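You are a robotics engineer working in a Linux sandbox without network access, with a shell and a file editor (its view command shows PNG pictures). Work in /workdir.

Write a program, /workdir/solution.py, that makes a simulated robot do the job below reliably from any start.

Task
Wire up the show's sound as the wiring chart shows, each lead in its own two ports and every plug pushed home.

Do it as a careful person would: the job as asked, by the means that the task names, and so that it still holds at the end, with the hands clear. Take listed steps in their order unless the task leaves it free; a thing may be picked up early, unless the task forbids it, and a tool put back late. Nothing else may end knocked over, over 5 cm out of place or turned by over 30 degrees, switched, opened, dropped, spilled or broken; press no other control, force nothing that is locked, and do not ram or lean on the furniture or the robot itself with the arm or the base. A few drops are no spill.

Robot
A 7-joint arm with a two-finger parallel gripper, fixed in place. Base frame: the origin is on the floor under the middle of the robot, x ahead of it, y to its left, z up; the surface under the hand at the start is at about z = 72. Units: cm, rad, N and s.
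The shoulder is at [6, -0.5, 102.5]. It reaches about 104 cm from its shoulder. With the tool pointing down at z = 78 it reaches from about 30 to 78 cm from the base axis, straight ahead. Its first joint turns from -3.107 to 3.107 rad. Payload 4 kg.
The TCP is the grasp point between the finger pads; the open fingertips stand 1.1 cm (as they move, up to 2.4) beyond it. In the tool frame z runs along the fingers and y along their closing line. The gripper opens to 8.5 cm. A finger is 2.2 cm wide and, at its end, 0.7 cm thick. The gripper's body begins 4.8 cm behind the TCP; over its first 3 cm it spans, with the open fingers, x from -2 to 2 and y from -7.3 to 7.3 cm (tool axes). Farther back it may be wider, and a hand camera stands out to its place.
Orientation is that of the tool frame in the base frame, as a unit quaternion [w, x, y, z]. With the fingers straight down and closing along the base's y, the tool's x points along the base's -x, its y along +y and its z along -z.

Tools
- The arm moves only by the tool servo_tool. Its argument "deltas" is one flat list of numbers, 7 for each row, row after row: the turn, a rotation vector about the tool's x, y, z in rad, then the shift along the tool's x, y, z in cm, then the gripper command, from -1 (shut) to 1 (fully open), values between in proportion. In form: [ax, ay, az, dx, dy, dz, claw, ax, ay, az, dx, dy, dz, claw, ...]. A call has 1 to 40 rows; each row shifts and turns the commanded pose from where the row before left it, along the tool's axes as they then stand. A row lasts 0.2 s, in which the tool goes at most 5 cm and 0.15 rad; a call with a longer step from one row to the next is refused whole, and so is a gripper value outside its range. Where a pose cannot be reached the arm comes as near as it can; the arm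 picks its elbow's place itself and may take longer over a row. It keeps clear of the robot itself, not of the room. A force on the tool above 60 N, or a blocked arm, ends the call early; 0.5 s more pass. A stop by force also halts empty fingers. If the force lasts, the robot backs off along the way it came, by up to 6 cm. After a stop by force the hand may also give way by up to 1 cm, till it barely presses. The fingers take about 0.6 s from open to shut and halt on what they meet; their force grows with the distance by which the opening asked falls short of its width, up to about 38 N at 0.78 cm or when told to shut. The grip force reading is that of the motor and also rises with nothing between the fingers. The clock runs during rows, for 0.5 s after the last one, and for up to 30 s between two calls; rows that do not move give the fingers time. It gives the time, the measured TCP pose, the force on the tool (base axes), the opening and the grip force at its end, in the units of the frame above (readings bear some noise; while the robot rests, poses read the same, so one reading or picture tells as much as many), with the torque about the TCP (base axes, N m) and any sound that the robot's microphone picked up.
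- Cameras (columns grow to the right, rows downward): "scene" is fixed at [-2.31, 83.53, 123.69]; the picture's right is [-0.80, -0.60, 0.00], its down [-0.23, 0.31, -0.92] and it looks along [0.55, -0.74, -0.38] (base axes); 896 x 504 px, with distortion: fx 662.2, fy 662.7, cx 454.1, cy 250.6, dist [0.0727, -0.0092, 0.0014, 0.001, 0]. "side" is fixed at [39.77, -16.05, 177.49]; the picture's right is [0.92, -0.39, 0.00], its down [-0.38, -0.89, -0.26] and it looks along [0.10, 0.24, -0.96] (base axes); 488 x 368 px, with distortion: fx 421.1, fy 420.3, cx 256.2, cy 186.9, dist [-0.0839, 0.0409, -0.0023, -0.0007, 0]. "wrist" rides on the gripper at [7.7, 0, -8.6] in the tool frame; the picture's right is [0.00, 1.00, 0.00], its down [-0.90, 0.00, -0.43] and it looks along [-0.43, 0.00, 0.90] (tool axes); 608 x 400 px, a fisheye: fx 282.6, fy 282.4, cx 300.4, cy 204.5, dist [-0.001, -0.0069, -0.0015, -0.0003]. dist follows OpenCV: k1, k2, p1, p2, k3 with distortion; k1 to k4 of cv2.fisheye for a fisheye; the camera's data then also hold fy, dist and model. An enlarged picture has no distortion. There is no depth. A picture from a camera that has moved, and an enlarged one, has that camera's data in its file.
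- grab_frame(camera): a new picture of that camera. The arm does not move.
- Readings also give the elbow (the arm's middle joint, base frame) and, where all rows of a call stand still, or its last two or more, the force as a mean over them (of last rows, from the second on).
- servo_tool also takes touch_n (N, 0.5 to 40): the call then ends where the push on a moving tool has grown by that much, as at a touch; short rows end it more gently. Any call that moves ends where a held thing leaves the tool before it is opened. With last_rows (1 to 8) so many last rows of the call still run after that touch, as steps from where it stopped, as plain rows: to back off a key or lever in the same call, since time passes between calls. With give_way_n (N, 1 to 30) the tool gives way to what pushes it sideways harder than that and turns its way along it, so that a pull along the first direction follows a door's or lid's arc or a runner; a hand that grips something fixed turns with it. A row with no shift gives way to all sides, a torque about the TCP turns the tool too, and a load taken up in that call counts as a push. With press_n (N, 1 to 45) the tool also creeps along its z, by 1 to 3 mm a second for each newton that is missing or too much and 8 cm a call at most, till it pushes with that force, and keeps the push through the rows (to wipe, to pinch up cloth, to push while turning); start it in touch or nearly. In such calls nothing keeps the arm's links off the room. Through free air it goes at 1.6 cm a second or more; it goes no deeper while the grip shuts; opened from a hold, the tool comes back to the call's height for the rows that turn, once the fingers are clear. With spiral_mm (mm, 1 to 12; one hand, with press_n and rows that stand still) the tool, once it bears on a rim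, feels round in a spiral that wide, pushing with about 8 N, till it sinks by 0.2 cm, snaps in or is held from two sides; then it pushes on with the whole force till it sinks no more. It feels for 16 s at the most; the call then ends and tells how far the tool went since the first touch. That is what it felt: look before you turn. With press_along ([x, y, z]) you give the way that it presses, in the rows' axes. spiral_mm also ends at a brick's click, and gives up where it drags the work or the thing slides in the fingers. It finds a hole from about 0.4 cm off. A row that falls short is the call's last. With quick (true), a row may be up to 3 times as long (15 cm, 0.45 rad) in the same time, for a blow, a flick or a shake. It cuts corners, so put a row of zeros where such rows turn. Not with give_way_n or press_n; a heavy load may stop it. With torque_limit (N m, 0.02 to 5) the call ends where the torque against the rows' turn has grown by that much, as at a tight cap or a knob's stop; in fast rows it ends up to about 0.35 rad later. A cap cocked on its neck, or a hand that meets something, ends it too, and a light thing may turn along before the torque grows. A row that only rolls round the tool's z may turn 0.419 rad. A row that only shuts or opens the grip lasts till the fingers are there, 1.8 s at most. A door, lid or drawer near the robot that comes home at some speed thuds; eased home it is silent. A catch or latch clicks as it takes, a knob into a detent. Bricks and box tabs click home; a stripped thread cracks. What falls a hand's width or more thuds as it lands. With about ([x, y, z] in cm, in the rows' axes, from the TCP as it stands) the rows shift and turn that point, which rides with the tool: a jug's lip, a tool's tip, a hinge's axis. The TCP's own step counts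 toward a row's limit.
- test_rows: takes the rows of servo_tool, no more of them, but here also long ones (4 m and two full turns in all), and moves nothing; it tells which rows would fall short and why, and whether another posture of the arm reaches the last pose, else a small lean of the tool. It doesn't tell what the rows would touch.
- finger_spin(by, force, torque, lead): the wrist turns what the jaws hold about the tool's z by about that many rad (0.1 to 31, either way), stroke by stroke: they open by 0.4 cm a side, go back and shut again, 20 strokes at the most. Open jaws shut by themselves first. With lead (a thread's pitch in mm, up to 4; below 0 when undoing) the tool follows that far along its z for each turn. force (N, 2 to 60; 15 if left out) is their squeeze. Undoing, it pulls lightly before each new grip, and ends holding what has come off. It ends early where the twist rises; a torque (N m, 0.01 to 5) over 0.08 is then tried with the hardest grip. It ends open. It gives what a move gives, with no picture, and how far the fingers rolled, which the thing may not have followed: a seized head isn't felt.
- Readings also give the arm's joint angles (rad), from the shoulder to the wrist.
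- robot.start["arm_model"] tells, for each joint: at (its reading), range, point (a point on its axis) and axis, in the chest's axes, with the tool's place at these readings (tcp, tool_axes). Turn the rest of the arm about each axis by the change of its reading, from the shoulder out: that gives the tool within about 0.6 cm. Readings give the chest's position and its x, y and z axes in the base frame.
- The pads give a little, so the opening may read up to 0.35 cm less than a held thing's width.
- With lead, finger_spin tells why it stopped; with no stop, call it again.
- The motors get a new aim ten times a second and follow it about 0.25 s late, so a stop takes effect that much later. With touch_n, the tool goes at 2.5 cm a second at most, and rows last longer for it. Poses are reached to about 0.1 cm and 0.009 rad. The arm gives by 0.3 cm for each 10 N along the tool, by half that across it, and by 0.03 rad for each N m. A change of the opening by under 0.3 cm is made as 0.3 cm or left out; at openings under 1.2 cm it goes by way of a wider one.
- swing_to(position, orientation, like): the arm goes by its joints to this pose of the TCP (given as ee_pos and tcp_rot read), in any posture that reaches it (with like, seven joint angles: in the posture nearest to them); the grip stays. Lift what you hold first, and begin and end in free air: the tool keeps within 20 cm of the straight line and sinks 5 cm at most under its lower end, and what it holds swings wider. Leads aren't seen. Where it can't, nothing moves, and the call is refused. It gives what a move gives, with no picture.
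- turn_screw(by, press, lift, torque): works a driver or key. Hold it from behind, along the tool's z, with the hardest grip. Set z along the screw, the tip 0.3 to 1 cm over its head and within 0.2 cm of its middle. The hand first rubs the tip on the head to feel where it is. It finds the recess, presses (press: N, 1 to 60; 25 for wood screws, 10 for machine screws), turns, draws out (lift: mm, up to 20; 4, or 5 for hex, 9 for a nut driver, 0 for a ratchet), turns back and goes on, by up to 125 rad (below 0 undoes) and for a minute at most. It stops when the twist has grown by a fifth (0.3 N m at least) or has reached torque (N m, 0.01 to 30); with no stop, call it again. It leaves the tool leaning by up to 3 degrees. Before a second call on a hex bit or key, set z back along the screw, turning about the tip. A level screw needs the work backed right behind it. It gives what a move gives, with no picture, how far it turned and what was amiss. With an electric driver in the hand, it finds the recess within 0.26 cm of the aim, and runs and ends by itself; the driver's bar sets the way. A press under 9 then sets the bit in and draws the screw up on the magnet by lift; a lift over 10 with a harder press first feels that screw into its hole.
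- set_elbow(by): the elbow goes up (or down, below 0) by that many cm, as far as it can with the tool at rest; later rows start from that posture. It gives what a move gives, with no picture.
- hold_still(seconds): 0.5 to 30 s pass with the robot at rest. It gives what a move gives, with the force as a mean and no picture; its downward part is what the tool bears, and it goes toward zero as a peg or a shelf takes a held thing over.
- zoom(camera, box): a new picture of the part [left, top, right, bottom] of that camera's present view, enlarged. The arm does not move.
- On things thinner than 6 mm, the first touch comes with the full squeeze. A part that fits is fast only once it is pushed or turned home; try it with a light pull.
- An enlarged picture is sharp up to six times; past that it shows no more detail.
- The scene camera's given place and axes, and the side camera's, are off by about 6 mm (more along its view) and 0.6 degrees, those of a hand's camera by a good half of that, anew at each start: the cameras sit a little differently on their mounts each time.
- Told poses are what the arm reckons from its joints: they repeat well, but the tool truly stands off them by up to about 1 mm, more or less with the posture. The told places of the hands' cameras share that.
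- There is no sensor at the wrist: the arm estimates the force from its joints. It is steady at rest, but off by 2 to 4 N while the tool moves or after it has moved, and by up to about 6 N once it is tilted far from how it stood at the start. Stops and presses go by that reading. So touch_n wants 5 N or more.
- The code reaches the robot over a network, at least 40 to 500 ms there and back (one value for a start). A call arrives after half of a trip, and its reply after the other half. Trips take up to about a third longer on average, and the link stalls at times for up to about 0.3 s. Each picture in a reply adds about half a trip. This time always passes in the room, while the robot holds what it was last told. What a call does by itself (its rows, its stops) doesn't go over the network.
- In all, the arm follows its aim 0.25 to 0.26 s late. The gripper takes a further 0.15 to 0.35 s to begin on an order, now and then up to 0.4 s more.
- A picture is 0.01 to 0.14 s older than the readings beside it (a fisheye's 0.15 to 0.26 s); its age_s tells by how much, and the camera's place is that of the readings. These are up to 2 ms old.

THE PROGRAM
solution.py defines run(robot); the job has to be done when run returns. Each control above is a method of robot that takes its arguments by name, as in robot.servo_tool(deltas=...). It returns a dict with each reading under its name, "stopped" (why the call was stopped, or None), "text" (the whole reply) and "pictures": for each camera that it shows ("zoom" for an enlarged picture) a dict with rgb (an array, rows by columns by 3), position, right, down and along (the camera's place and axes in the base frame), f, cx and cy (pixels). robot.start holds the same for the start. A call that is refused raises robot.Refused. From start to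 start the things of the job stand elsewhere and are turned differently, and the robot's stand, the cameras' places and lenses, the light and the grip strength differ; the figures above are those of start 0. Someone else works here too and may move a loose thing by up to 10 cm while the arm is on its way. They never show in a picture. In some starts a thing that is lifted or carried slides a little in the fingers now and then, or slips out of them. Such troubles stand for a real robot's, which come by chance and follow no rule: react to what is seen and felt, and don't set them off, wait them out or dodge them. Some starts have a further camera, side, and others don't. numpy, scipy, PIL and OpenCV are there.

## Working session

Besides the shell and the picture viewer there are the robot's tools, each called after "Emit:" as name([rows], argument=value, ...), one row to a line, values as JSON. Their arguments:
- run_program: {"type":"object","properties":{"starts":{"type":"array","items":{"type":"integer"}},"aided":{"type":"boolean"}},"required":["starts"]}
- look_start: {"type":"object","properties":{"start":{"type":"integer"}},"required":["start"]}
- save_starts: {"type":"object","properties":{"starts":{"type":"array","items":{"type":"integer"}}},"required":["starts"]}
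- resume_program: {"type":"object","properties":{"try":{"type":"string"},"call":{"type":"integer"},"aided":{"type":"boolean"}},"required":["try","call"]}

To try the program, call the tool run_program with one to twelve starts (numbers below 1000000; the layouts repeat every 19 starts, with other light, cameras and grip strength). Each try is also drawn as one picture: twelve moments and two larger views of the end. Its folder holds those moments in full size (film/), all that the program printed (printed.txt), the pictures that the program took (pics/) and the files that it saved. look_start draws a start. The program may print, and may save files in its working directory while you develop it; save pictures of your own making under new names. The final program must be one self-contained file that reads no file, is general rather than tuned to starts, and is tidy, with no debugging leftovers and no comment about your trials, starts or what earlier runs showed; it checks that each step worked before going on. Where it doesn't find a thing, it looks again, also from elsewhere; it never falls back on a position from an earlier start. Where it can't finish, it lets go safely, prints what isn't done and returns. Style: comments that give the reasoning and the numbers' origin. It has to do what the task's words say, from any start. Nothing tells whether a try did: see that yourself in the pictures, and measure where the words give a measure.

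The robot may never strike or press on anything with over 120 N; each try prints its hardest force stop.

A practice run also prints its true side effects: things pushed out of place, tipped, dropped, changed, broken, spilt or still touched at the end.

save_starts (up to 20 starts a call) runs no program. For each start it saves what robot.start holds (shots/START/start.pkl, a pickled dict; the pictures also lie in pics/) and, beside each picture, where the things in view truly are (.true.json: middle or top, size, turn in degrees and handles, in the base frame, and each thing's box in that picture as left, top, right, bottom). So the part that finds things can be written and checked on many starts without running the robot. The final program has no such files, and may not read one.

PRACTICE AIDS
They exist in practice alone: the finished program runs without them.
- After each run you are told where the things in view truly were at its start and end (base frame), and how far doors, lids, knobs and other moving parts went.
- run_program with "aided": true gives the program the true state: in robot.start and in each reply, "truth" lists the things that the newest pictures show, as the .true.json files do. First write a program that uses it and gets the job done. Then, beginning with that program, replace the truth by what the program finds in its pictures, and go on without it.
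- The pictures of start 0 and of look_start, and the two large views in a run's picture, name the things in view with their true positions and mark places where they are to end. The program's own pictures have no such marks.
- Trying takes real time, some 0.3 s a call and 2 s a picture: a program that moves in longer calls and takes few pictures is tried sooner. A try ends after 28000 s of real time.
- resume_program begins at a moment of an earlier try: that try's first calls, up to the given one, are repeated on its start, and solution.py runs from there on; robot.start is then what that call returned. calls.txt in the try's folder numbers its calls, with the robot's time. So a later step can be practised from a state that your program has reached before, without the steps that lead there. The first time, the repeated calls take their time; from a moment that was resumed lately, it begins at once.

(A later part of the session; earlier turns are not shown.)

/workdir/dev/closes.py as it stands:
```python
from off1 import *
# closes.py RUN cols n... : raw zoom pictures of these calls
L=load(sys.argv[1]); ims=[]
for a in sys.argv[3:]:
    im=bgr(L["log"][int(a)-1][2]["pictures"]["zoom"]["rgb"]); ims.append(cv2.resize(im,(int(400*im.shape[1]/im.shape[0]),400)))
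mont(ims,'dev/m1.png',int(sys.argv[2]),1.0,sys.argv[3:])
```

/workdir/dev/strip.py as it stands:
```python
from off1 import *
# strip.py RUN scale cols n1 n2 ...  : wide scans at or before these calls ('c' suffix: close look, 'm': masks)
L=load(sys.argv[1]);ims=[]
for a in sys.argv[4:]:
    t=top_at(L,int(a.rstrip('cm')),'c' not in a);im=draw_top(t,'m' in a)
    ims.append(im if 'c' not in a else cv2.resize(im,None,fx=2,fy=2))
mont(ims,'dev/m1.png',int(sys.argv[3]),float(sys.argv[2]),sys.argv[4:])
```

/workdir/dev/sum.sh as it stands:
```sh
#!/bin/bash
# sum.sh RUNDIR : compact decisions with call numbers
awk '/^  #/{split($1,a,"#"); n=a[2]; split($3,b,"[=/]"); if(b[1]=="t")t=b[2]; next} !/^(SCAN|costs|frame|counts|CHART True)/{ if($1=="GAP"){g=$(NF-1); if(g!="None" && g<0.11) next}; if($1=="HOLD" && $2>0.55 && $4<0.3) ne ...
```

Emit:
run_program(starts=[14,15,16,17,18,19,21,30])

```text
start 14: the program ran to its end; ended at 924 s after 674 calls; force stops 0; side effects: none; picture: runs/021_start14/film.png
truly, at the start (base frame, cm): red lead middle [28.5, 70.2, 72.6]; red plug middle [32.6, 55.9, 72.6], turned -153.0 degrees; red plug middle [34.5, 56.3, 72.6], turned -152.0 degrees; blue lead middle [27.5, 68.3, 72.3]; blue plug middle [25.1, 53.4, 72.6], turned -7.0 degrees; blue plug middle [27.6, 53.3, 72.6], turned -1.0 degrees; yellow lead middle [37.6, 63.6, 72.3]; yellow plug middle [41.0, 48.7, 72.6], turned 35.0 degrees; yellow plug middle [44.2, 50.7, 72.6], turned -163.0 degrees; white lead middle [37.2, 11.7, 72.6]; white plug middle [23.6, 19.2, 72.7], turned 68.0 degrees; white plug middle [28.7, 24.4, 72.8], turned -149.0 degrees; green lead middle [46.3, 19.4, 72.3]; green plug middle [42.3, 33.4, 72.7], turned -161.0 degrees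; green plug middle [45.6, 35.3, 72.7], turned 34.0 degrees; orange lead middle [32.9, 22.0, 72.3]
truly, at the end (base frame, cm): red lead middle [37.1, 61.0, 74.6]; red plug middle [47.3, 75.5, 76.0], turned 91.0 degrees; red plug middle [47.3, 46.9, 76.0], turned -90.0 degrees; blue lead middle [37.1, 56.1, 74.4]; blue plug middle [47.3, 67.5, 76.0], turned -90.0 degrees; blue plug middle [47.3, 42.5, 76.0], turned -98.0 degrees; yellow lead middle [35.2, 60.7, 74.1]; yellow plug middle [47.3, 59.5, 76.0], turned 95.0 degrees; yellow plug middle [47.3, 51.3, 76.0], turned 118.0 degrees; white lead middle [33.9, 28.7, 74.2]; white plug middle [48.1, 36.5, 76.0], turned 90.0 degrees; white plug middle [48.1, 19.2, 76.0], turned 113.0 degrees; green lead middle [41.1, 17.3, 73.6]; green plug middle [48.1, 14.4, 76.0], turned -88.0 degrees; green plug middle [48.1, 32.1, 76.0], turned -87.0 degrees; orange lead middle [36.2, 15.3, 73.9]
All six leads are plugged in as the chart shows.

start 15: the program ran to its end; ended at 896 s after 630 calls; force stops 0; side effects: none; picture: runs/021_start15/film.png
truly, at the start (base frame, cm): red lead middle [46.1, 48.6, 72.4]; red plug middle [37.4, 35.9, 72.6], turned 149.0 degrees; red plug middle [40.8, 34.6, 72.6], turned 155.0 degrees; blue lead middle [29.2, 37.5, 72.2]; blue plug middle [36.4, 24.3, 72.6], turned -144.0 degrees; blue plug middle [39.5, 26.5, 72.6], turned -144.0 degrees; yellow lead middle [48.7, 42.4, 72.4]; yellow plug middle [48.0, 26.0, 72.6], turned 180.0 degrees; yellow plug middle [52.8, 29.5, 72.6], turned 176.0 degrees; white lead middle [28.9, 0.3, 72.3]; white plug middle [29.4, 16.2, 72.7], turned 155.0 degrees; white plug middle [33.1, 15.7, 72.7], turned -2.0 degrees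; green lead middle [50.6, -11.3, 72.3]; green plug middle [47.9, 3.0, 72.7], turned -161.0 degrees; green plug middle [51.3, 4.6, 72.7], turned 29.0 degrees; orange lead middle [43.4, -1.6, 72.3]
truly, at the end (base frame, cm): red lead middle [45.1, 42.2, 74.4]; red plug middle [52.3, 55.5, 76.0], turned -97.0 degrees; red plug middle [52.3, 26.9, 76.0], turned 90.0 degrees; blue lead middle [41.4, 34.6, 73.9]; blue plug middle [52.3, 47.5, 76.0], turned -90.0 degrees; blue plug middle [52.3, 22.5, 76.0], turned 92.0 degrees; yellow lead middle [43.1, 42.5, 73.9]; yellow plug middle [52.3, 39.5, 76.0], turned 110.0 degrees; yellow plug middle [52.3, 31.3, 76.0], turned -92.0 degrees; white lead middle [39.0, 7.8, 73.7]; white plug middle [53.1, -0.8, 76.0], turned -90.0 degrees; white plug middle [53.1, 16.5, 76.0], turned -90.0 degrees; green lead middle [40.6, 2.6, 73.7]; green plug middle [53.1, -5.6, 76.0], turned 86.0 degrees; green plug middle [53.1, 12.1, 76.0], turned 89.0 degrees; orange lead middle [40.1, -3.9, 73.7]
All six leads are plugged in as the chart shows.

start 16: the program ran to its end; ended at 706 s after 505 calls; force stops 0; side effects: none; picture: runs/021_start16/film.png
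truly, at the start (base frame, cm): red lead middle [72.4, 8.2, 72.3]; red plug middle [57.9, 4.2, 72.6], turned -53.0 degrees; red plug middle [59.4, 0.6, 72.6], turned -35.0 degrees; blue lead middle [64.0, 18.6, 72.3]; blue plug middle [51.9, 9.5, 72.6], turned 125.0 degrees; blue plug middle [54.5, 6.8, 72.6], turned 87.0 degrees; yellow lead middle [75.7, 10.9, 72.5]; yellow plug middle [65.2, -0.3, 72.6], turned 167.0 degrees; yellow plug middle [68.7, -2.3, 72.6], turned 140.0 degrees; white lead middle [32.5, -6.2, 72.2]; white plug middle [44.6, 4.1, 72.7], turned -56.0 degrees; white plug middle [46.7, 0.9, 72.7], turned -56.0 degrees; green lead middle [37.5, -31.4, 72.3]; green plug middle [46.6, -19.0, 72.7], turned -23.0 degrees; green plug middle [49.8, -21.1, 72.7], turned -30.0 degrees; orange lead middle [42.2, -23.0, 72.3]
truly, at the end (base frame, cm): red lead middle [76.5, 9.1, 73.8]; red plug middle [86.8, 12.9, 76.0], turned -135.0 degrees; red plug middle [66.6, -7.4, 76.0], turned -135.0 degrees; blue lead middle [64.0, 6.9, 73.8]; blue plug middle [81.2, 7.2, 76.0], turned -145.0 degrees; blue plug middle [63.5, -10.5, 76.0], turned 49.0 degrees; yellow lead middle [62.1, 8.4, 74.0]; yellow plug middle [75.5, 1.6, 76.0], turned -137.0 degrees; yellow plug middle [69.7, -4.2, 76.0], turned -141.0 degrees; white lead middle [43.6, -11.7, 74.0]; white plug middle [47.6, -27.5, 76.0], turned -135.0 degrees; white plug middle [59.8, -15.3, 76.0], turned -135.0 degrees; green lead middle [38.3, -20.4, 74.0]; green plug middle [44.2, -30.9, 76.0], turned 44.0 degrees; green plug middle [56.7, -18.4, 76.0], turned -132.0 degrees; orange lead middle [36.5, -19.1, 73.6]
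All six leads are plugged in as the chart shows.

start 17: the program ran to its end; ended at 747 s after 565 calls; force stops 0; side effects: none; picture: runs/021_start17/film.png
truly, at the start (base frame, cm): red lead middle [50.8, 29.0, 72.3]; red plug middle [47.7, 14.2, 72.6], turned 138.0 degrees; red plug middle [51.5, 13.9, 72.6], turned 156.0 degrees; blue lead middle [42.9, 37.1, 72.3]; blue plug middle [39.9, 22.2, 72.6], turned 167.0 degrees; blue plug middle [43.7, 21.9, 72.6], turned 129.0 degrees; yellow lead middle [61.3, 34.6, 72.3]; yellow plug middle [57.5, 21.3, 72.6], turned -26.0 degrees; yellow plug middle [60.8, 19.3, 72.6], turned 142.0 degrees; white lead middle [40.4, -18.9, 72.3]; white plug middle [38.0, -3.2, 72.7], turned 161.0 degrees; white plug middle [41.8, -3.0, 72.7], turned 76.0 degrees; green lead middle [55.1, -15.4, 72.3]; green plug middle [58.2, 0.2, 72.7], turned 145.0 degrees; green plug middle [61.8, -1.0, 72.7], turned -12.0 degrees; orange lead middle [44.5, -10.7, 72.4]
truly, at the end (base frame, cm): red lead middle [51.1, 30.9, 74.4]; red plug middle [62.3, 45.5, 76.0], turned 97.0 degrees; red plug middle [62.3, 16.9, 76.0], turned -90.0 degrees; blue lead middle [50.0, 25.5, 74.0]; blue plug middle [62.3, 37.5, 76.0], turned 107.0 degrees; blue plug middle [62.3, 12.5, 76.0], turned 99.0 degrees; yellow lead middle [48.2, 25.4, 74.0]; yellow plug middle [62.3, 29.5, 76.0], turned 102.0 degrees; yellow plug middle [62.3, 21.3, 76.0], turned -94.0 degrees; white lead middle [49.0, -3.1, 73.7]; white plug middle [63.1, -10.8, 76.0], turned 87.0 degrees; white plug middle [63.1, 6.5, 76.0], turned 87.0 degrees; green lead middle [50.1, -6.9, 74.1]; green plug middle [63.1, -15.6, 76.0], turned -11.0 degrees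; green plug middle [63.1, 2.1, 76.0], turned 89.0 degrees; orange lead middle [50.1, -13.6, 73.7]
All six leads are plugged in as the chart shows.

start 18: the program ran to its end; ended at 794 s after 520 calls; force stops 0; side effects: none; picture: runs/021_start18/film.png
truly, at the start (base frame, cm): red lead middle [75.6, -32.5, 72.3]; red plug middle [61.3, -27.5, 72.6], turned 18.0 degrees; red plug middle [60.5, -31.2, 72.6], turned 60.0 degrees; blue lead middle [61.1, -22.3, 72.3]; blue plug middle [46.9, -27.6, 72.6], turned 108.0 degrees; blue plug middle [48.7, -30.9, 72.6], turned 64.0 degrees; yellow lead middle [73.0, -40.3, 72.3]; yellow plug middle [58.9, -36.2, 72.6], turned -105.0 degrees; yellow plug middle [57.7, -39.8, 72.6], turned 60.0 degrees; white lead middle [29.1, -20.2, 72.3]; white plug middle [44.9, -18.4, 72.7], turned 73.0 degrees; white plug middle [44.9, -22.2, 72.7], turned -84.0 degrees; green lead middle [20.6, -39.3, 72.3]; green plug middle [36.5, -38.8, 72.7], turned 68.0 degrees; green plug middle [36.2, -42.6, 72.7], turned -89.0 degrees; orange lead middle [19.9, -28.3, 72.3]
truly, at the end (base frame, cm): red lead middle [66.2, -29.6, 73.4]; red plug middle [51.9, -42.3, 76.0], turned 159.0 degrees; red plug middle [80.5, -42.3, 76.0], turned 179.0 degrees; blue lead middle [60.1, -30.4, 73.9]; blue plug middle [72.5, -42.3, 76.0], turned 178.0 degrees; blue plug middle [47.5, -42.3, 76.0], turned -4.0 degrees; yellow lead middle [70.3, -37.8, 75.2]; yellow plug middle [64.5, -42.3, 76.0], turned 2.0 degrees; yellow plug middle [56.3, -42.3, 76.0], turned 0.0 degrees; white lead middle [32.4, -29.1, 73.9]; white plug middle [24.2, -43.1, 76.0], turned -4.0 degrees; white plug middle [41.5, -43.1, 76.0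], turned -138.0 degrees; green lead middle [28.3, -29.3, 73.7]; green plug middle [19.4, -43.1, 76.0], turned -1.0 degrees; green plug middle [37.1, -43.1, 76.0], turned -167.0 degrees; orange lead middle [20.8, -30.2, 73.9]
All six leads are plugged in as the chart shows.

start 19: the program ran to its end; ended at 894 s after 621 calls; force stops 0; side effects: none; picture: runs/021_start19/film.png
truly, at the start (base frame, cm): red lead middle [52.7, 39.7, 72.3]; red plug middle [48.4, 24.9, 72.6], turned 58.0 degrees; red plug middle [51.7, 25.0, 72.6], turned 168.0 degrees; blue lead middle [41.6, 34.3, 72.3]; blue plug middle [39.7, 19.3, 72.6], turned 171.0 degrees; blue plug middle [43.5, 19.2, 72.6], turned 133.0 degrees; yellow lead middle [57.7, 33.3, 72.4]; yellow plug middle [57.9, 18.3, 72.6], turned -177.0 degrees; yellow plug middle [61.4, 18.7, 72.6], turned -165.0 degrees; white lead middle [38.4, -9.6, 72.3]; white plug middle [39.9, 6.6, 72.7], turned -7.0 degrees; white plug middle [43.5, 5.2, 72.7], turned 30.0 degrees; green lead middle [59.2, -16.8, 72.3]; green plug middle [58.2, -1.0, 72.7], turned 160.0 degrees; green plug middle [62.0, -1.2, 72.7], turned 3.0 degrees; orange lead middle [45.3, -11.7, 72.3]
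truly, at the end (base frame, cm): red lead middle [49.5, 31.0, 73.6]; red plug middle [62.3, 16.9, 76.0], turned 93.0 degrees; red plug middle [62.3, 45.5, 76.0], turned -91.0 degrees; blue lead middle [50.5, 25.2, 74.1]; blue plug middle [62.3, 37.5, 76.0], turned 143.0 degrees; blue plug middle [62.3, 12.5, 76.0], turned 91.0 degrees; yellow lead middle [51.9, 31.9, 73.8]; yellow plug middle [62.3, 29.5, 76.0], turned -93.0 degrees; yellow plug middle [62.3, 21.3, 76.0], turned -92.0 degrees; white lead middle [48.9, -3.1, 74.1]; white plug middle [63.1, -10.8, 76.0], turned -90.0 degrees; white plug middle [63.1, 6.5, 76.0], turned -96.0 degrees; green lead middle [49.8, -6.3, 74.1]; green plug middle [63.1, -15.6, 76.0], turned 89.0 degrees; green plug middle [63.1, 2.1, 76.0], turned -75.0 degrees; orange lead middle [50.4, -13.3, 73.6]
All six leads are plugged in as the chart shows.

start 21: the program ran to its end; ended at 673 s after 518 calls; force stops 0; side effects: none; picture: runs/021_start21/film.png
truly, at the start (base frame, cm): red lead middle [63.2, -41.0, 72.3]; red plug middle [48.5, -37.2, 72.6], turned 45.0 degrees; red plug middle [48.0, -41.0, 72.6], turned 64.0 degrees; blue lead middle [58.8, -28.2, 72.3]; blue plug middle [43.7, -29.7, 72.6], turned 100.0 degrees; blue plug middle [44.5, -33.4, 72.6], turned 101.0 degrees; yellow lead middle [65.9, -50.4, 72.3]; yellow plug middle [51.8, -46.4, 72.6], turned -105.0 degrees; yellow plug middle [50.6, -50.0, 72.6], turned 59.0 degrees; white lead middle [12.5, -25.9, 71.4]; white plug middle [28.1, -29.0, 72.7], turned -111.0 degrees; white plug middle [26.7, -32.6, 72.7], turned -111.0 degrees; green lead middle [24.3, -50.5, 72.3]; green plug middle [38.5, -47.4, 72.7], turned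 110.0 degrees; green plug middle [40.2, -50.8, 72.7], turned -60.0 degrees; orange lead middle [10.2, -46.0, 72.3]
truly, at the end (base frame, cm): red lead middle [61.1, -41.3, 74.0]; red plug middle [75.5, -52.3, 76.0], turned -180.0 degrees; red plug middle [46.9, -52.3, 76.0], turned 0.0 degrees; blue lead middle [55.2, -40.3, 73.8]; blue plug middle [67.5, -52.3, 76.0], turned 180.0 degrees; blue plug middle [42.5, -52.3, 76.0], turned 173.0 degrees; yellow lead middle [55.3, -38.0, 73.9]; yellow plug middle [59.5, -52.3, 76.0], turned 37.0 degrees; yellow plug middle [51.3, -52.3, 76.0], turned 171.0 degrees; white lead middle [27.5, -39.2, 73.8]; white plug middle [19.2, -53.1, 76.0], turned -180.0 degrees; white plug middle [36.5, -53.1, 76.0], turned -180.0 degrees; green lead middle [21.8, -41.1, 73.9]; green plug middle [14.4, -53.1, 76.0], turned -1.0 degrees; green plug middle [32.1, -53.1, 76.0], turned -177.0 degrees; orange lead middle [15.6, -46.9, 74.4]
All six leads are plugged in as the chart shows.

start 30: the program ran to its end; ended at 857 s after 627 calls; force stops 1, the hardest at 68 N; side effects: none; picture: runs/021_start30/film.png
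truly, at the start (base frame, cm): red lead middle [21.7, 38.8, 72.4]; red plug middle [32.4, 28.1, 72.6], turned -157.0 degrees; red plug middle [35.3, 32.1, 72.6], turned -115.0 degrees; blue lead middle [32.2, 35.7, 72.3]; blue plug middle [38.6, 22.7, 72.6], turned -142.0 degrees; blue plug middle [42.5, 23.9, 72.6], turned 56.0 degrees; yellow lead middle [28.8, 49.2, 72.3]; yellow plug middle [36.8, 36.9, 72.6], turned 33.0 degrees; yellow plug middle [40.0, 38.8, 72.6], turned -150.0 degrees; white lead middle [50.5, 4.3, 72.4]; white plug middle [37.1, 12.9, 72.7], turned -128.0 degrees; white plug middle [39.5, 15.7, 72.7], turned -135.0 degrees; green lead middle [70.4, 8.7, 72.3]; green plug middle [57.4, 16.8, 72.7], turned -125.0 degrees; green plug middle [59.1, 20.2, 72.7], turned 67.0 degrees; orange lead middle [61.7, -2.2, 72.3]
truly, at the end (base frame, cm): red lead middle [28.3, 39.4, 74.8]; red plug middle [26.0, 55.0, 76.0], turned 136.0 degrees; red plug middle [46.2, 34.8, 76.0], turned 137.0 degrees; blue lead middle [33.3, 38.6, 74.3]; blue plug middle [31.7, 49.3, 76.0], turned -39.0 degrees; blue plug middle [49.3, 31.7, 76.0], turned -45.0 degrees; yellow lead middle [28.2, 39.0, 74.9]; yellow plug middle [37.3, 43.7, 76.0], turned 138.0 degrees; yellow plug middle [43.1, 37.9, 76.0], turned -58.0 degrees; white lead middle [52.9, 11.1, 74.1]; white plug middle [66.4, 15.8, 76.0], turned 139.0 degrees; white plug middle [54.2, 28.0, 76.0], turned 139.0 degrees; green lead middle [64.3, 7.8, 74.9]; green plug middle [69.8, 12.4, 76.0], turned 135.0 degrees; green plug middle [57.3, 24.9, 76.0], turned 122.0 degrees; orange lead middle [59.8, 4.7, 73.8]
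All six leads are plugged in as the chart shows.
```

```bash
cd /workdir; for s in 14 15 16 17 18 19 21 30; do echo == $s; dev/sum.sh runs/021_start$s 140 | grep -B1 -E "TROUBLE|NOSNAP|AGAIN|PUTBACK|HOLD|GAP|ENDS" | grep -v '^--'; done; grep -m1 -B6 -A3 "hardest" runs/021_start30/debug.txt | cut -c1-420
```

```text
== 14
#481 t663 SHIFT cord white [-26.6 -23.2] 140.5 at [-23.2 -25.4 0.2] [48.5 -5 0] behind 3.9 cost 2.4 by [5 3] 0.0
#504 t696 TROUBLE seen from close by, the plug can't be taken
#552 t766 GRASP white RECORDER A [-21.2 -20.2] [-20.8 -20.6 0.3] [132 17 0] 2.4 cost 0.1
#586 t815 TROUBLE no white plug is seen
#595 t825 ENDS white [array([-24.7, -26.3])]
== 15
#225 t327 GRASP green MIXER B [-12.4 -13.4] [-12.2 -13.9 0.3] [112.8 17 0] 2.4 cost 0.0
#234 t341 HOLD 0.7534775 change 0.3 tilt 13.8 [2.0 0 0.1]
#541 t781 GRASP red HOST OUT [-27.0 25.7] [-26.5 26.0 0.3] [-149.8 17 0] 2.2 cost 0.4
#556 t808 GAP HOST OUT 0.1 0.7345146
#577 t838 GRASP red MIXER IN 2 [-23.6 19.7] [-23.2 20.0 0.3] [-142.1 17 0] 2.2 cost 0.7
#596 t871 GAP HOST OUT 0.1 0.722146
== 16
== 17
#221 t292 GRASP red HOST OUT [-15.8 4.9] [-15.7 5.4 0.3] [-94.6 17 0] 2.2 cost 0.0
#253 t337 TROUBLE seen from close by, the plug can't be taken
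== 18
#225 t334 GRASP orange SPEAKER IN [-15.8 -9.6] [-15.8 -10.1 0.3] [85.3 17 0] 2.4 cost 0.0
#240 t361 GAP SPEAKER IN 0.1 0.876631
== 19
#212 t297 GRASP orange SPEAKER IN [-14.6 -7.2] [-14.8 -7.7 0.3] [72.4 17 0] 2.4 cost 0.0
#228 t325 GAP SPEAKER IN 0.1 0.816404
#240 t340 GRASP orange MIXER MON [-10.6 -7.9] [-10.8 -8.4 0.5] [64.5 13 -9] 2.4 cost 0.6
#248 t351 HOLD 0.777202 change 0.8 tilt 5.5 [1.8 0 -0.0]
#248 t351 PUTBACK the port can't be reached with the plug held like this
#252 t360 TROUBLE the port can't be reached with the plug held like this
#395 t565 GRASP red HOST OUT [-12.9 10.6] [-13.0 11.4 0.4] [-82.0 13 -6] 1.8 cost 1.0
#410 t591 GAP HOST OUT 0.1 0.715968
#460 t674 GRASP blue GUEST OUT [-23.3 3.1] [-23.3 3.6 0.3] [-84.3 17 0] 2.2 cost 0.0
#477 t703 GAP GUEST OUT 0.1 0.651755
#569 t836 GRASP white MIXER A [-20.3 -5.2] [-20.4 -5.7 0.3] [74.2 17 0] 2.4 cost 0.0
#587 t865 GAP HOST OUT 0.1 0.701031
#590 t868 GAP GUEST OUT 0.1 0.636267
#596 t873 GAP MIXER IN 1 0.1 0.860895
#599 t875 GAP MIXER IN 2 0.1 0.751118
#602 t878 GAP MIXER IN 3 0.1 0.7164875
== 21
#212 t268 BACKOUT [0.4 -1.2]
#223 t287 GAP SPEAKER IN 0.1 0.806142
#239 t307 GRASP orange MIXER MON [-18.3 -10.3] [-18.1 -10.7 0.5] [116.0 13 9] 2.4 cost 0.7
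#249 t332 NOSNAP [0.9 -0.1 0.3]
#254 t336 GAP MIXER MON 0.8 0.8858316
#259 t353 AGAIN True
== 30
#175 t216 SHIFT cord yellow [-2.6 14.6] -95.2 at [-4.9 19.5 0.2] [36.7 0 0] behind 6.4 cost 1.8 by [-5 -13] 0.0
#181 t227 TROUBLE the arm was stopped over the table
#512 t694 GRASP white RECORDER A [-23.5 -1.1] [-23.5 -1.6 0.3] [86.2 17 0] 2.4 cost 0.0
#522 t713 NOSNAP [0.7 -0.0 0.0]
#527 t718 GAP RECORDER A 0.9 0.8263925
#532 t740 AGAIN False
#537 t745 GAP RECORDER A 0.6 0.891823
#542 t762 AGAIN True
SCAN r(-15.7 12.6 -84 0.98) r(-10.8 13.4 -79 0.97) b(-15.1 4.5 -94 0.99) b(-11.5 2.6 -99 0.95) y(-2.7 14.7 -95 0.88) w(-19.5 -2.2 90 1.00) w(-23.1 -2.5 97 1.00) o(-12.3 -15.3 77 0.84) o(-14.1 -15.2 71 0.78)
costs yellow None ('cord', np.float64(1.83))
SHIFT cord yellow [-2.67 14.68] -95.24 at [-4.98 19.52  0.28] [36.77  0.    0.  ] behind 6.4 cost 1.83 by [ -5. -13.] 0.0
  #177 servo t=221/244 [-5.02 19.61  7.19] [37. -0. -0.] F[0. 1. 0.] o=0.00 q=[ 1.1  0.7  0.3  1.6 -0.2  0.8  0.7]  
  #178 servo t=223/247 [-4.97 19.66  3.16] [37.  1. -0.] F[-9. -3. 27.] o=0.00 q=[ 1.1  0.8  0.3  1.7 -0.3  0.7  0.7]  
  #179 servo t=224/252 [-4.91 19.67  2.8 ] [37.  1.  0.] F[-14.  -1.  43.] o=0.00 q=[ 1.1  0.8  0.2  1.7 -0.3  0.7  0.7]  
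  #180 servo t=226/255 [-5.07 19.76  3.2 ] [37.  2.  0.] F[-12.  -1.  18.] o=0.26 q=[ 1.1  0.8  0.2  1.7 -0.3  0.7  0.7]  stops so far: 1, the hardest at 68 N | stopped in row 4: the force on the tool passed its limit at 68 N (the readings are from after the stop); the commanded pose is now the measured one
  #181 servo t=227/259 [-4.95 19.64  9.42] [37.  1.  0.] F[-0. -0. -0.] o=0.00 q=[ 1.1  0.7  0.3  1.6 -0.2  0.8  0.7]  stops so far: 1, the hardest at 68 N
TROUBLE the arm was stopped over the table
  #183 servo t=231/261 [-26.07  32.95  24.16] [ 0. 20. -1.] F[-1. -0.  1.] o=0.00 q=[ 2.1  0.   0.4  2.1  0.4  0.8 -1.1]  stops so far: 1, the hardest at 68 N
```

View /workdir/runs/021_start30/film.png

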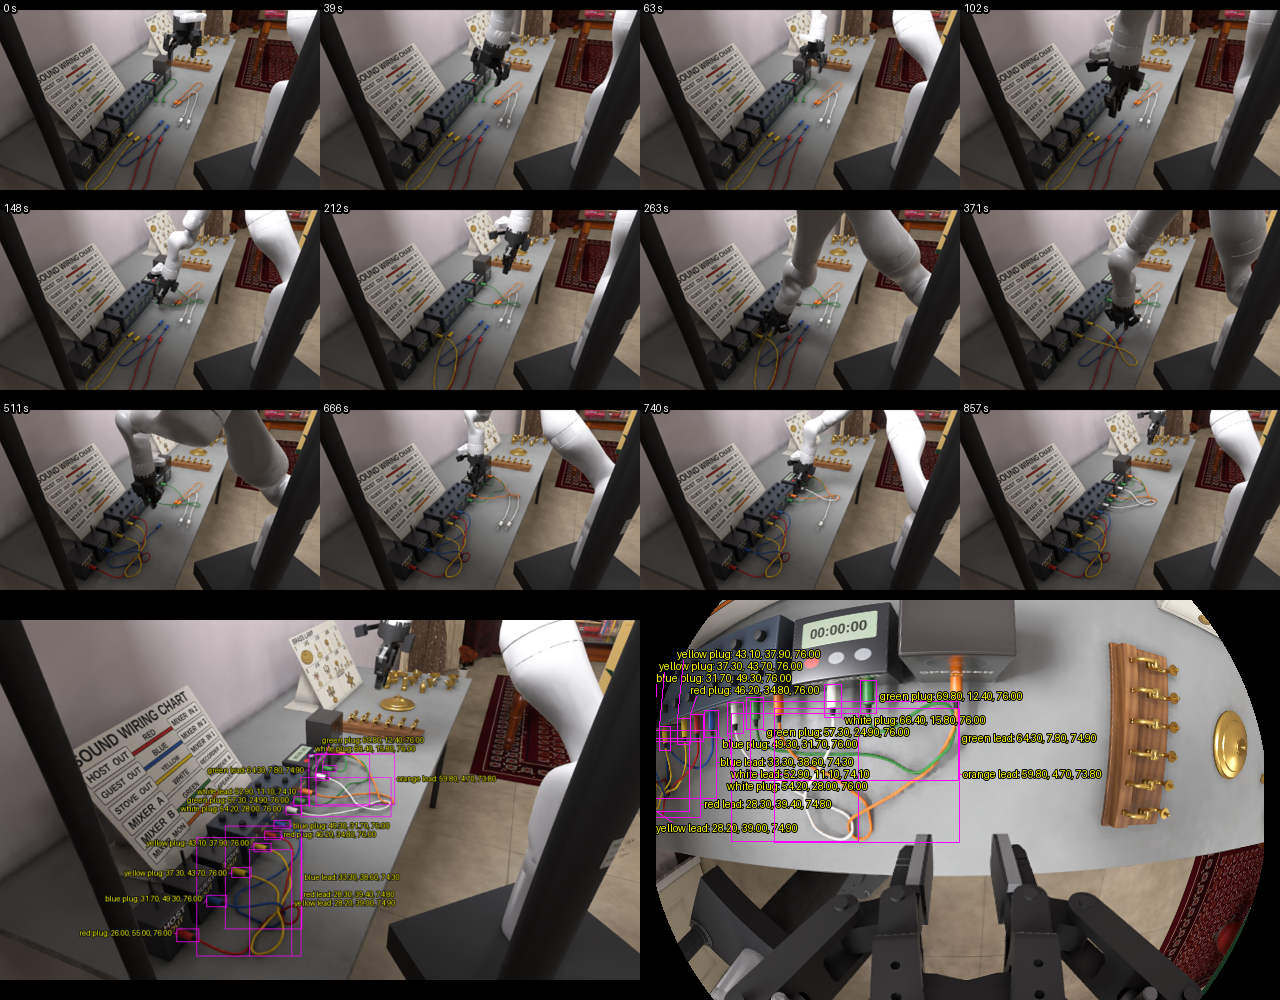

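```bash
cd /workdir; show(){ awk -v a=$2 -v b=$3 '/^  #/{split($1,x,"#"); n=x[2]+0} n>=a && n<=b' runs/$1/debug.txt | grep -v zoom | sed -E 's/q=\[[^]]*\]//; s/stops so far: [0-9], the hardest at [0-9]+ N//; s/; the commanded pose is now the measured one//; s/  +/ /g' | cut -c1-${4:-300}; }; declare -f show > dev/show.sh; show 021_start30 517 543; echo; show 021_start21 244 260
```

```text
 #517 servo t=701/840 [-23.47 -1.59 0.38] [86. 17. -0.] F[ 1. 0. -1.] o=1.45 
 #519 servo t=705/852 [ -6.32 -20.29 3.72] [ 0. 17. -0.] F[ 0. 0. -1.] o=1.45 
HOLD 0.7708763 change 0.14 tilt 16.83 [1.78 0. 0.17]
 #521 servo t=707/857 [ -5.02 -20.27 3.7 ] [ 0. 17. 0.] F[ 0. -1. -0.] o=1.45 
 #522 servo t=713/868 [ -1.06 -20.35 4.05] [-0. 6. 1.] F[-13. -0. 2.] o=1.39 {'press_n': 32, 'spiral_mm': 3} the tool went since the first touch: [2.16, 2.1, 0.4] | | stopped in row 3: it sank and bears again, or is held from two sides
NOSNAP [ 0.72 -0.06 0.08]
 #523 servo t=714/869 [ -1.06 -20.35 3.94] [-0. 6. 1.] F[-1. -0. -0.] o=2.77 
 #524 servo t=716/870 [ -2.36 -20.48 10.95] [0. 6. 1.] F[-0. -0. -1.] o=2.77 
 #526 servo t=718/872 [-11.72 -20.38 15.71] [ 0. 10. 0.] F[ 0. -0. -0.] o=2.77 
GAP RECORDER A 0.9 0.86263925
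 #529 servo t=720/873 [ -5.56 -20.27 10.04] [ 0. 23. -0.] F[-0. 1. -1.] o=2.38 
 #530 servo t=722/875 [ -2.79 -20.3 3.63] [ 0. 23. -0.] F[-0. 0. -0.] o=2.38 
 #531 servo t=723/876 [ -2.79 -20.31 3.63] [ 0. 23. -0.] F[-0. 0. 0.] o=1.45 
 #532 servo t=740/909 [ -1.05 -20.36 4.22] [-0. 13. 1.] F[-14. -1. 1.] o=1.39 {'press_n': 45, 'spiral_mm': 3} the tool went since the first touch: [1.56, 1.5, 0.68] | | stopped in row 3: it sank and bears again, or is held from two sides
AGAIN False
 #533 servo t=741/910 [ -1.06 -20.38 4.22] [-0. 12. 1.] F[-3. -1. -1.] o=2.38 
 #534 servo t=743/911 [ -3.04 -20.39 11.03] [-0. 13. 1.] F[ 1. -1. -1.] o=2.38 
 #536 servo t=745/912 [-11.65 -20.4 15.59] [-0. 10. 0.] F[-0. -0. -0.] o=2.38 
GAP RECORDER A 0.6 0.8691823
 #539 servo t=747/914 [ -5.21 -20.27 9.97] [-0. 23. 0.] F[ 0. 0. -0.] o=2.38 
 #540 servo t=749/915 [ -2.48 -20.31 3.5 ] [-0. 23. 0.] F[-1. 1. -0.] o=2.38 
 #541 servo t=750/917 [ -2.48 -20.36 3.5 ] [-0. 23. 0.] F[-1. -0. -0.] o=1.45 
 #542 servo t=762/940 [ -1.03 -20.36 3.84] [-0. 11. 1.] F[-10. -1. 2.] o=1.45 {'press_n': 45, 'spiral_mm': 3} the tool went since the first touch: [1.4, 1.29, 0.49] | heard: snap | | stopped in row 3: it sank and bears again, or is held from two sides
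AGAIN True
 #543 servo t=763/941 [ -1.05 -20.31 3.77] [-0. 11. 1.] F[-2. -0. 1.] o=2.41 

 #244 servo t=313/372 [-18.07 -10.82 0.62] [116. 13. 9.] F[ 3. 0. -1.] o=1.45 
 #246 servo t=319/386 [ -6.43 -11.9 4. ] [-0. 13. 0.] F[ 1. 1. -1.] o=1.45 
HOLD 0.77992404 change 0.15 tilt 13.09 [2.08 0. 0.38]
 #248 servo t=320/391 [ -5.41 -11.88 3.97] [-0. 13. 0.] F[-0. 1. 1.] o=1.45 
 #249 servo t=332/416 [ -1.19 -11.93 4.63] [-0. 3. 2.] F[-10. 2. 1.] o=0.00 {'press_n': 32, 'spiral_mm': 3} the tool went since the first touch: [-0.17, -3.29, 0.75] | stopped in row 3: it sank and bears again, or is held from two sides
NOSNAP [ 0.91 -0.1 0.38]
 #250 servo t=333/417 [ -1.18 -11.86 4.62] [-0. 3. 1.] F[-0. 1. -1.] o=2.79 
 #251 servo t=334/418 [ -1.96 -12.05 11.64] [-0. 3. 2.] F[ 0. 2. -1.] o=2.79 
 #253 servo t=336/419 [-11.66 -11.64 15.74] [ 0. 10. -0.] F[ 1. 2. -1.] o=2.79 
GAP MIXER MON 0.87 0.84858316
 #256 servo t=338/421 [ -5.52 -11.86 10.03] [-0. 23. -0.] F[ 1. 2. -1.] o=2.39 
 #257 servo t=340/422 [ -2.71 -11.84 3.52] [-0. 23. 0.] F[-0. 2. -1.] o=2.39 
 #258 servo t=342/424 [ -2.69 -11.73 3.57] [ 0. 23. 0.] F[-0. 2. -0.] o=1.45 
 #259 servo t=353/443 [ -1.33 -11.76 3.4 ] [-0. 5. -2.] F[-14. 3. 2.] o=1.41 {'press_n': 45, 'spiral_mm': 3} the tool went since the first touch: [0.1, -2.11, 0.03] | heard: snap | stops so far: 1 | stopped in row 3: the arm was blocked
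AGAIN True
 #260 servo t=354/444 [ -1.35 -11.77 3.39] [-0. 5. -2.] F[ 2. 2. -1.] o=2.39 stops so far: 1
```

```bash
cd /workdir; python3 dev/closes.py runs/021_start30 3 520 527 537; cp dev/m1.png dev/m2.png;  python3 dev/strip.py runs/021_start14 0.7 1 481 586 595; cat dev/src/f_measure.py
```

```text
# ----------------------------------------------------------------------- measuring a plug

def outline_fit(view, size, fronts, axes, width, with_pin):
    """How well the outline of a plug lies on edges of the picture, from 0 to 1.

    There is one trial place for each of fronts (the middle of the barrel's front) and axes.
    Colours are compared across the outline, width cm to either side of it.
    """
    r, pin_r, pin = size
    to_eye = view.position - fronts
    side = unit(np.cross(axes, to_eye))
    basis = np.stack([axes, side, np.cross(side, axes)], 1)
    blur = 0.7 * width * view.f[0] / np.linalg.norm(to_eye[0])
    picture = cv2.GaussianBlur(view.rgb.astype(np.float32), (0, 0), blur)

    def rim(ahead, radius, degrees):
        return np.column_stack([np.full(len(degrees), ahead), radius * heading(rad(degrees))[:, :2]])

    def colours(out):
        # The barrel's rear is rounded off.  The pads hide the sides but for their front end.
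        parts = [rim(out, r, np.linspace(35, 145, 10)), rim(-BARREL - out, 0.88 * r, np.linspace(50, 130, 10)),
                 grid(np.linspace(-0.55 if with_pin else -2.3, -0.1, 5), (-r - out, r + out), [0])]
        if with_pin:
            parts += [grid(np.linspace(0.6, pin - 0.35, 3), (-pin_r - out, pin_r + out), [0]),
                      grid([pin + out], np.linspace(-0.35, 0.35, 6) * pin_r, [0]),
                      rim(out, r, -np.array([30, 40, 50, 58, 122, 130, 140, 150]))]
        px = view.project(fronts[:, None] + np.concatenate(parts) @ basis).astype(np.float32)
        return cv2.remap(picture, px, None, cv2.INTER_LINEAR, borderMode=cv2.BORDER_REPLICATE)

    step = np.linalg.norm(colours(width) - colours(-width), axis=-1)
    edge = step / (step + 20)       # saturates, so that no single glint decides
    if with_pin:
        # The far half of the front rim is an edge of its own only to an eye well ahead of it.
        shows = np.clip((to_eye * axes).sum(-1, keepdims=True) / 0.6 - 1, 0, 1)
        edge[:, -8:] = shows * edge[:, -8:] + (1 - shows) * 0.3
    return edge.mean(1)


def measure_hold(view, pose, hold, size):
    """The hold as this picture of the hand shows it, or None if the plug isn't made out.

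    Between the pads a plug can slide two ways and pitch.  Its small freedom to the side is
    fitted too, lest it spoil the rest.
    """
    axes = tool_axes(pose)
    sight = unit((pose[:3] - view.position) @ axes + hold.front) * [1, 0, 1]
    ways = np.array([hold.at(1) - hold.front, sight, (0, 1, 0)])

    def best_of(trials, width):
        """The best of each row of trials, and its fit."""
        tried = trials.reshape(-1, 5)
        tilts = hold.tilt + tried[:, 3]
        along = np.column_stack([np.cos(tilts), tried[:, 4], np.sin(tilts)])
        fit = outline_fit(view, size, placed(pose, hold.front + tried[:, :3] @ ways), along @ axes.T, width, True)
        # In doubt, the plug has neither pitched nor slid.
        fit -= 0.02 * np.minimum(np.abs(tried[:, 3]) / 0.1, 1) + 0.02 * (tried[:, :2] ** 2).sum(1)
        fit = fit.reshape(trials.shape[:2])
        return trials[np.arange(len(fit)), fit.argmax(1)], fit.max(1)

    # Only a sharp fit tells the pitches apart, so each is fitted by itself.
    pitches = grid([0], [0], [0], rad(np.arange(-30, 31, 2)), [0])
    best, _ = best_of(pitches[:, None] + grid(np.linspace(-1.2, 1.2, 49), np.linspace(-0.9, 0.9, 10), (-0.04, 0.04),
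                                              [0], [0]), 0.04)
    steps = grid(*[(0, -1, 1)] * 5) * [0.03, 0.12, 0.03, rad(0.5), 0.015]
    for scale in (1, 1, 0.7, 0.5, 0.3):
        best, fits = best_of(best[:, None] + scale * steps, 0.02)
    best, fit = best[fits.argmax()], fits.max()
    global FIT; FIT = fit
    return Hold(hold.front + best[:3] @ ways, hold.tilt + best[3]) if fit > 0.5 else None


def measure_gap(view, port, size):
    """How far a plug stands out of its port, from a picture from above; None if none is seen."""
    trials = grid(np.arange(-0.15, size[2], 0.03), np.linspace(-0.16, 0.16, 9), np.linspace(-0.12, 0.12, 7))
    fronts = port + trials * [-1, 1, 0]
    fit = outline_fit(view, size, fronts, heading(trials[:, 2]), 0.04, False)
    global FIT; FIT = fit.max()
    return trials[fit.argmax(), 0] if fit.max() > 0.56 else None
```

```bash
cd /workdir; grep -A32 "def push_home" dev/src_v2/g_work.py; source dev/show.sh; grep -n -E "AGAIN|GAP.* 0\.[2-9]|GAP.* 1\." runs/016_start2/debug.txt | head -20;  grep -E "press_n': 45" runs/016_start2/debug.txt | sed -E 's/q=\[[^]]*\]//; s/; the commanded pose is now the measured one//; s/  +/ /g' | cut -c1-330 | head -8
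```

```text
62:GAP RECORDER B 1.17 0.77478886
72:GAP RECORDER B 0.06 0.71989834
116:GAP MIXER B 1.23 0.7429106
126:GAP MIXER B 0.03 0.68207604
153:GAP STOVE OUT 0.69 0.8275586
164:GAP STOVE OUT 0.51 0.8271586
175:GAP STOVE OUT 0.48 0.8253984
402:GAP SPEAKER IN 1.2 0.84957564
412:GAP SPEAKER IN 0.03 0.81512153
437:GAP MIXER MON 1.2 0.852116
447:GAP MIXER MON 0.03 0.8258501
473:GAP HOST OUT 0.54 0.76300263
484:GAP HOST OUT 0.48 0.74931175
495:GAP HOST OUT 0.36 0.7397324
523:GAP MIXER IN 2 0.42 0.78384167
533:GAP MIXER IN 2 0.06 0.7608318
558:GAP GUEST OUT 0.51 0.69579804
569:GAP GUEST OUT 0.42 0.68248695
580:GAP GUEST OUT 0.24 0.6954411
643:GAP MIXER IN 3 0.51 0.7455329
 #79 servo t=115/142 [ -4.09 -24.99 3.41] [-0. 6. 0.] F[-14. 1. 6.] o=0.73 {'press_n': 45, 'spiral_mm': 3} the tool went since the first touch: [0.04, -1.64, 0.35] | heard: snap | stopped in row 3: it sank and bears again, or is held from two sides
 #138 servo t=206/261 [-3.81 -7.37 3.09] [ 1. 11. -2.] F[-13. 0. 4.] o=0.75 {'press_n': 45, 'spiral_mm': 3} the tool went since the first touch: [0.06, -1.8, 0.02] | heard: snap | stopped in row 3: it sank and bears again, or is held from two sides
 #177 servo t=276/369 [-4.6 19.95 3.29] [ 0. 21. -1.] F[-9. 2. 3.] o=0.65 {'press_n': 45, 'spiral_mm': 3} the tool went since the first touch: [-0.2, -0.07, 0.15]
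 #188 servo t=306/425 [-4.52 20.19 2.91] [ 0. 21. 0.] F[-10. -1. 2.] o=0.65 {'press_n': 45, 'spiral_mm': 3} the tool went since the first touch: [0.03, 0.03, -0.23]
 #441 servo t=728/1013 [ -4.03 -35.55 3.22] [-1. 9. -0.] F[-14. 1. 5.] o=0.73 {'press_n': 45, 'spiral_mm': 3} the tool went since the first touch: [0.1, -1.59, 0.26] | heard: snap | stopped in row 3: it sank and bears again, or is held from two sides
 #478 servo t=788/1109 [ -3.84 -11.73 3.18] [ 1. 11. -1.] F[-14. 2. 5.] o=0.75 {'press_n': 45, 'spiral_mm': 3} the tool went since the first touch: [0.04, -1.69, 0.16] | heard: snap | stopped in row 3: it sank and bears again, or is held from two sides
 #516 servo t=856/1207 [-4.32 35.89 3.88] [ 0. 21. 29.] F[-10. 0. 4.] o=0.39 {'press_n': 45, 'spiral_mm': 3} the tool went since the first touch: [-0.54, -0.08, 0.5]
 #527 servo t=886/1264 [-4.22 36.57 3.06] [ 0. 22. 30.] F[-10. -0. 3.] o=0.73 {'press_n': 45, 'spiral_mm': 3} the tool went since the first touch: [0.1, -0.11, -0.21]grep: dev/src_v2/g_work.py: No such file or directory
```

View /workdir/dev/m2.png

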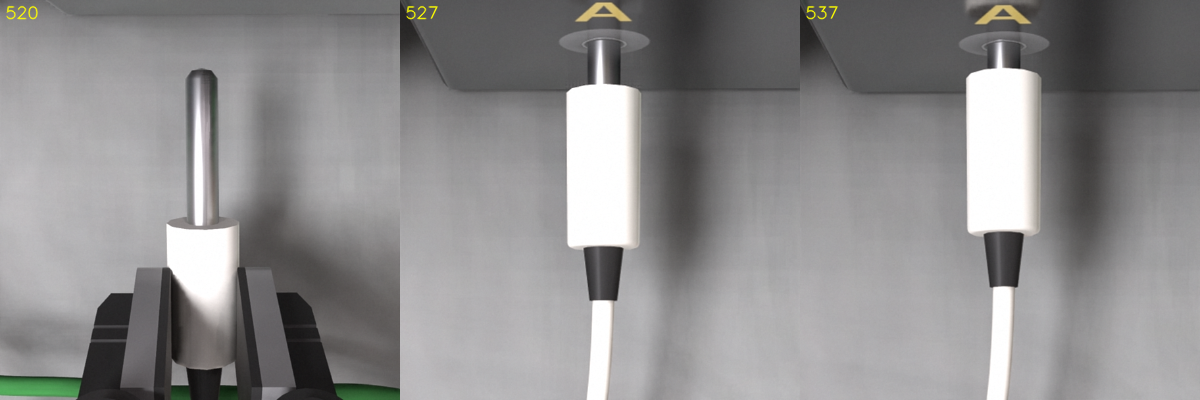

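View /workdir/dev/m1.png

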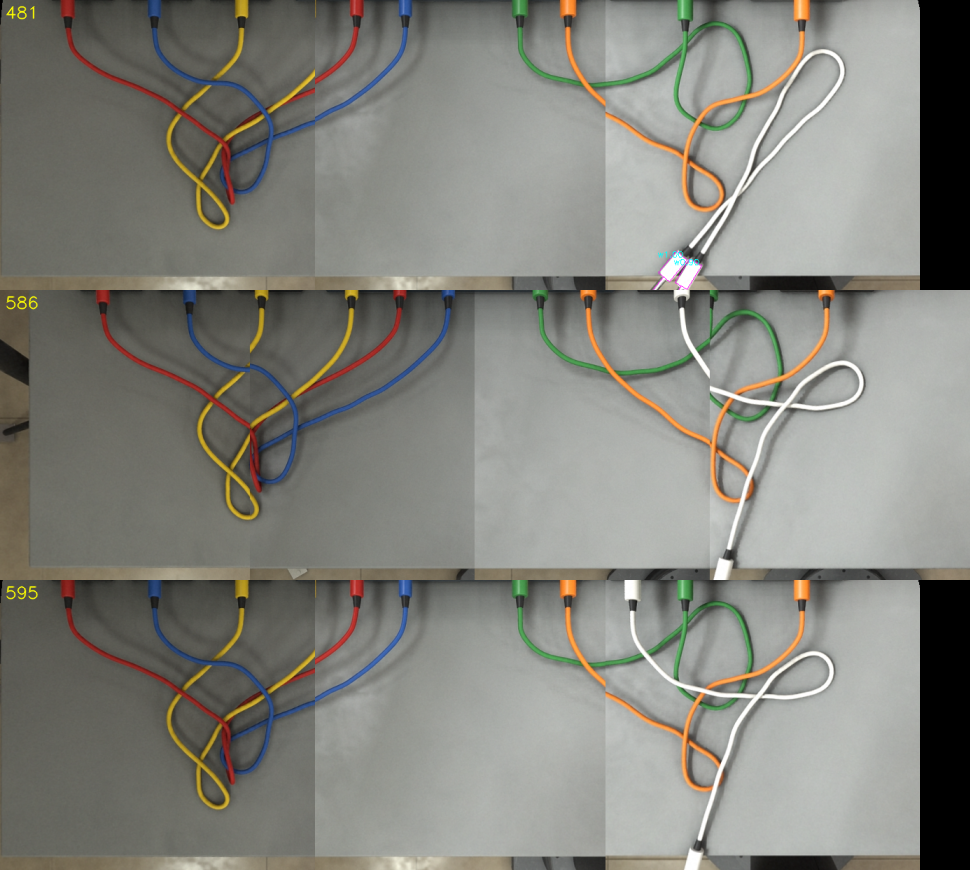

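```bash
cd /workdir; grep -l "press_n': [0-9]*}" runs/*/debug.txt | tr '\n' ' '; grep -h "press_n': [0-9]*}" runs/*/debug.txt | sed -E 's/q=\[[^]]*\]//; s/; the commanded pose is now the measured one//; s/  +/ /g' | cut -c1-230 | head -12; echo; grep -h -E "press_n': 45" runs/018_start5/debug.txt | sed -E 's/q=\[[^]]*\]//; s/; the commanded pose is now the measured one//; s/  +/ /g; s/the tool went since the first touch//; s/.press_n.: 45, .spiral_mm.: 3//; s/stops so far: [0-9]//' | cut -c1-200; ls dev/src_v2; grep -B3 -A30 "def push_home" dev/src_v2/*.py | cut -d- -f2- | cut -c1-150 | head -60
```

```text
runs/014_start1/debug.txt runs/014_start11/debug.txt runs/014_start3/debug.txt runs/014_start9/debug.txt  #223 servo t=368/634 [-2. 19.97 3.34] [-1. 9. 7.] F[-26. -11. 7.] o=1.20 {'press_n': 32} 
 #279 servo t=470/792 [-1.61 11.63 3.77] [-1. 9. -4.] F[-27. -11. 7.] o=1.17 {'press_n': 32} heard: snap
 #310 servo t=533/927 [ -1.59 -35.92 3.55] [ 0. 10. -2.] F[-27. 1. 10.] o=1.41 {'press_n': 32} heard: snap
 #347 servo t=600/1055 [ -1.71 -12.01 3.68] [ 1. 10. -1.] F[-27. -3. 7.] o=1.44 {'press_n': 32} heard: snap
 #409 servo t=705/1234 [-2.19 2.86 3.52] [-1. 10. -1.] F[-28. -8. 8.] o=1.20 {'press_n': 32} 
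 #492 servo t=859/1607 [-1.69 7.24 3.93] [ 0. 10. -2.] F[-28. -5. 5.] o=1.17 {'press_n': 32} heard: snap
 #90 servo t=115/204 [-2.24 19.77 3.83] [ 0. 8. -1.] F[-28. 1. 7.] o=1.16 {'press_n': 32} 
 #385 servo t=524/880 [-2.08 35.73 3.68] [ 0. 10. -3.] F[-28. -3. 11.] o=1.16 {'press_n': 32} stops so far: 1, the hardest at 65 N
 #448 servo t=611/1076 [-2.23 27.78 3.49] [ 0. 9. -1.] F[-26. -0. 12.] o=1.19 {'press_n': 32} stops so far: 1, the hardest at 65 N
 #484 servo t=661/1186 [-1.69 2.77 3.75] [0. 9. 1.] F[-27. 1. 9.] o=1.16 {'press_n': 32} heard: snap | stops so far: 1, the hardest at 65 N
 #93 servo t=139/240 [-1.13 20.04 3.81] [ 1. 8. -3.] F[-25. -8. 3.] o=1.20 {'press_n': 32} heard: snap
 #223 servo t=326/552 [-2.65 11.8 4.26] [ 1. 11. -0.] F[-28. -8. 11.] o=1.20 {'press_n': 32} 

 #81 servo t=100/153 [ -1.56 -25.26 3.51] [-0. 11. 2.] F[-14. 1. 4.] o=1.41 {} : [1.54, 1.39, 0.06] | heard: snap | stopped in row 3: it sank and bears again, or is held from two sides
 #136 servo t=187/295 [-2.95 -7.52 3.7 ] [-0. 22. 2.] F[-8. 1. 1.] o=1.45 {} : [0.21, 0.13, 0.12]
 #147 servo t=211/331 [-1.84 -7.56 3.8 ] [ 0. 7. -0.] F[-12. -0. 4.] o=1.45 {} : [1.18, 1.19, 0.38] | heard: snap | stopped in row 3: it sank and bears again, or is held from two sides
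 #186 servo t=276/427 [-1.08 19.82 3.38] [ 0. 11. -2.] F[-14. 1. 4.] o=1.15 {} : [1.26, 1.24, -0.05] | heard: snap | stopped in row 3: it sank and bears again, or is held from two sides
 #248 servo t=388/606 [-1.73 11.66 3.58] [0. 5. 1.] F[-12. 1. 5.] o=1.15 {} : [0.97, 0.89, 0.2] | heard: snap |  | stopped in row 3: the arm was blocked
 #319 servo t=500/778 [-1.35 35.82 3.34] [ 0. 6. -3.] F[-15. 1. 4.] o=1.15 {} : [1.17, 1.27, -0.1] | heard: snap |  | stopped in row 3: the arm was blocked
 #400 servo t=639/1009 [-2.34 27.8 3.56] [ 1. 22. 1.] F[-8. 1. 2.] o=1.20 {} : [0.19, 0.0, -0.04] | 
 #411 servo t=663/1059 [-1.63 27.8 3.38] [ 0. 7. -2.] F[-12. 1. 3.] o=1.20 {} : [1.05, 1.03, -0.04] | heard: snap |  | stopped in row 3: it sank and bears again, or is held from two sides
 #456 servo t=745/1186 [-2.36 2.81 3.5 ] [ 1. 23. -0.] F[-8. 2. 2.] o=1.20 {} : [0.12, 0.06, -0.09] | 
 #467 servo t=774/1239 [-2.43 2.85 3.6 ] [ 0. 22. -0.] F[-9. -2. 2.] o=1.20 {} : [0.06, 0.03, 0.02] | 
 #515 servo t=848/1329 [ -1.62 -35.85 3.53] [-0. 12. 2.] F[-20. 3. 4.] o=1.45 {} : [0.98, 0.85, 0.1] | heard: snap |  | stopped in row 3: it sank and bears again, or is held from two sides
 #562 servo t=918/1426 [ -1.76 -11.98 3.49] [-0. 9. -1.] F[-12. 0. 3.] o=1.41 {} : [1.39, 1.39, 0.11] | heard: snap |  | stopped in row 3: it sank and bears again, or is held from two sides
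 #611 servo t=996/1529 [ -3.04 -20.54 3.51] [ 1. 23. -2.] F[-9. 1. 3.] o=1.45 {} : [0.16, 0.06, -0.03] | 
 #622 servo t=1020/1567 [ -1.07 -20.47 3.85] [-0. 11. 3.] F[-12. 0. 2.] o=1.45 {} : [1.87, 1.66, 0.4] | heard: snap |  | stopped in row 3: it sank and bears again, or is held from two sides
 #671 servo t=1103/1674 [-1.96 -3.18 3.79] [-0. 7. 1.] F[-16. -0. 5.] o=1.45 {} : [0.78, 0.72, 0.4] | heard: snap |  | stopped in row 3: it sank and bears again, or is held from two sides
 #699 servo t=1140/1727 [-1.65 2.84 3.47] [ 0. 5. -1.] F[-13. -1. 4.] o=1.20 {} : [1.11, 1.07, 0.08] | heard: snap |  | stopped in row 3: the arm was blocked
a_core.py
b_survey.py
c_chart.py
d_leads.py
e_plan.py
f_work.py
```

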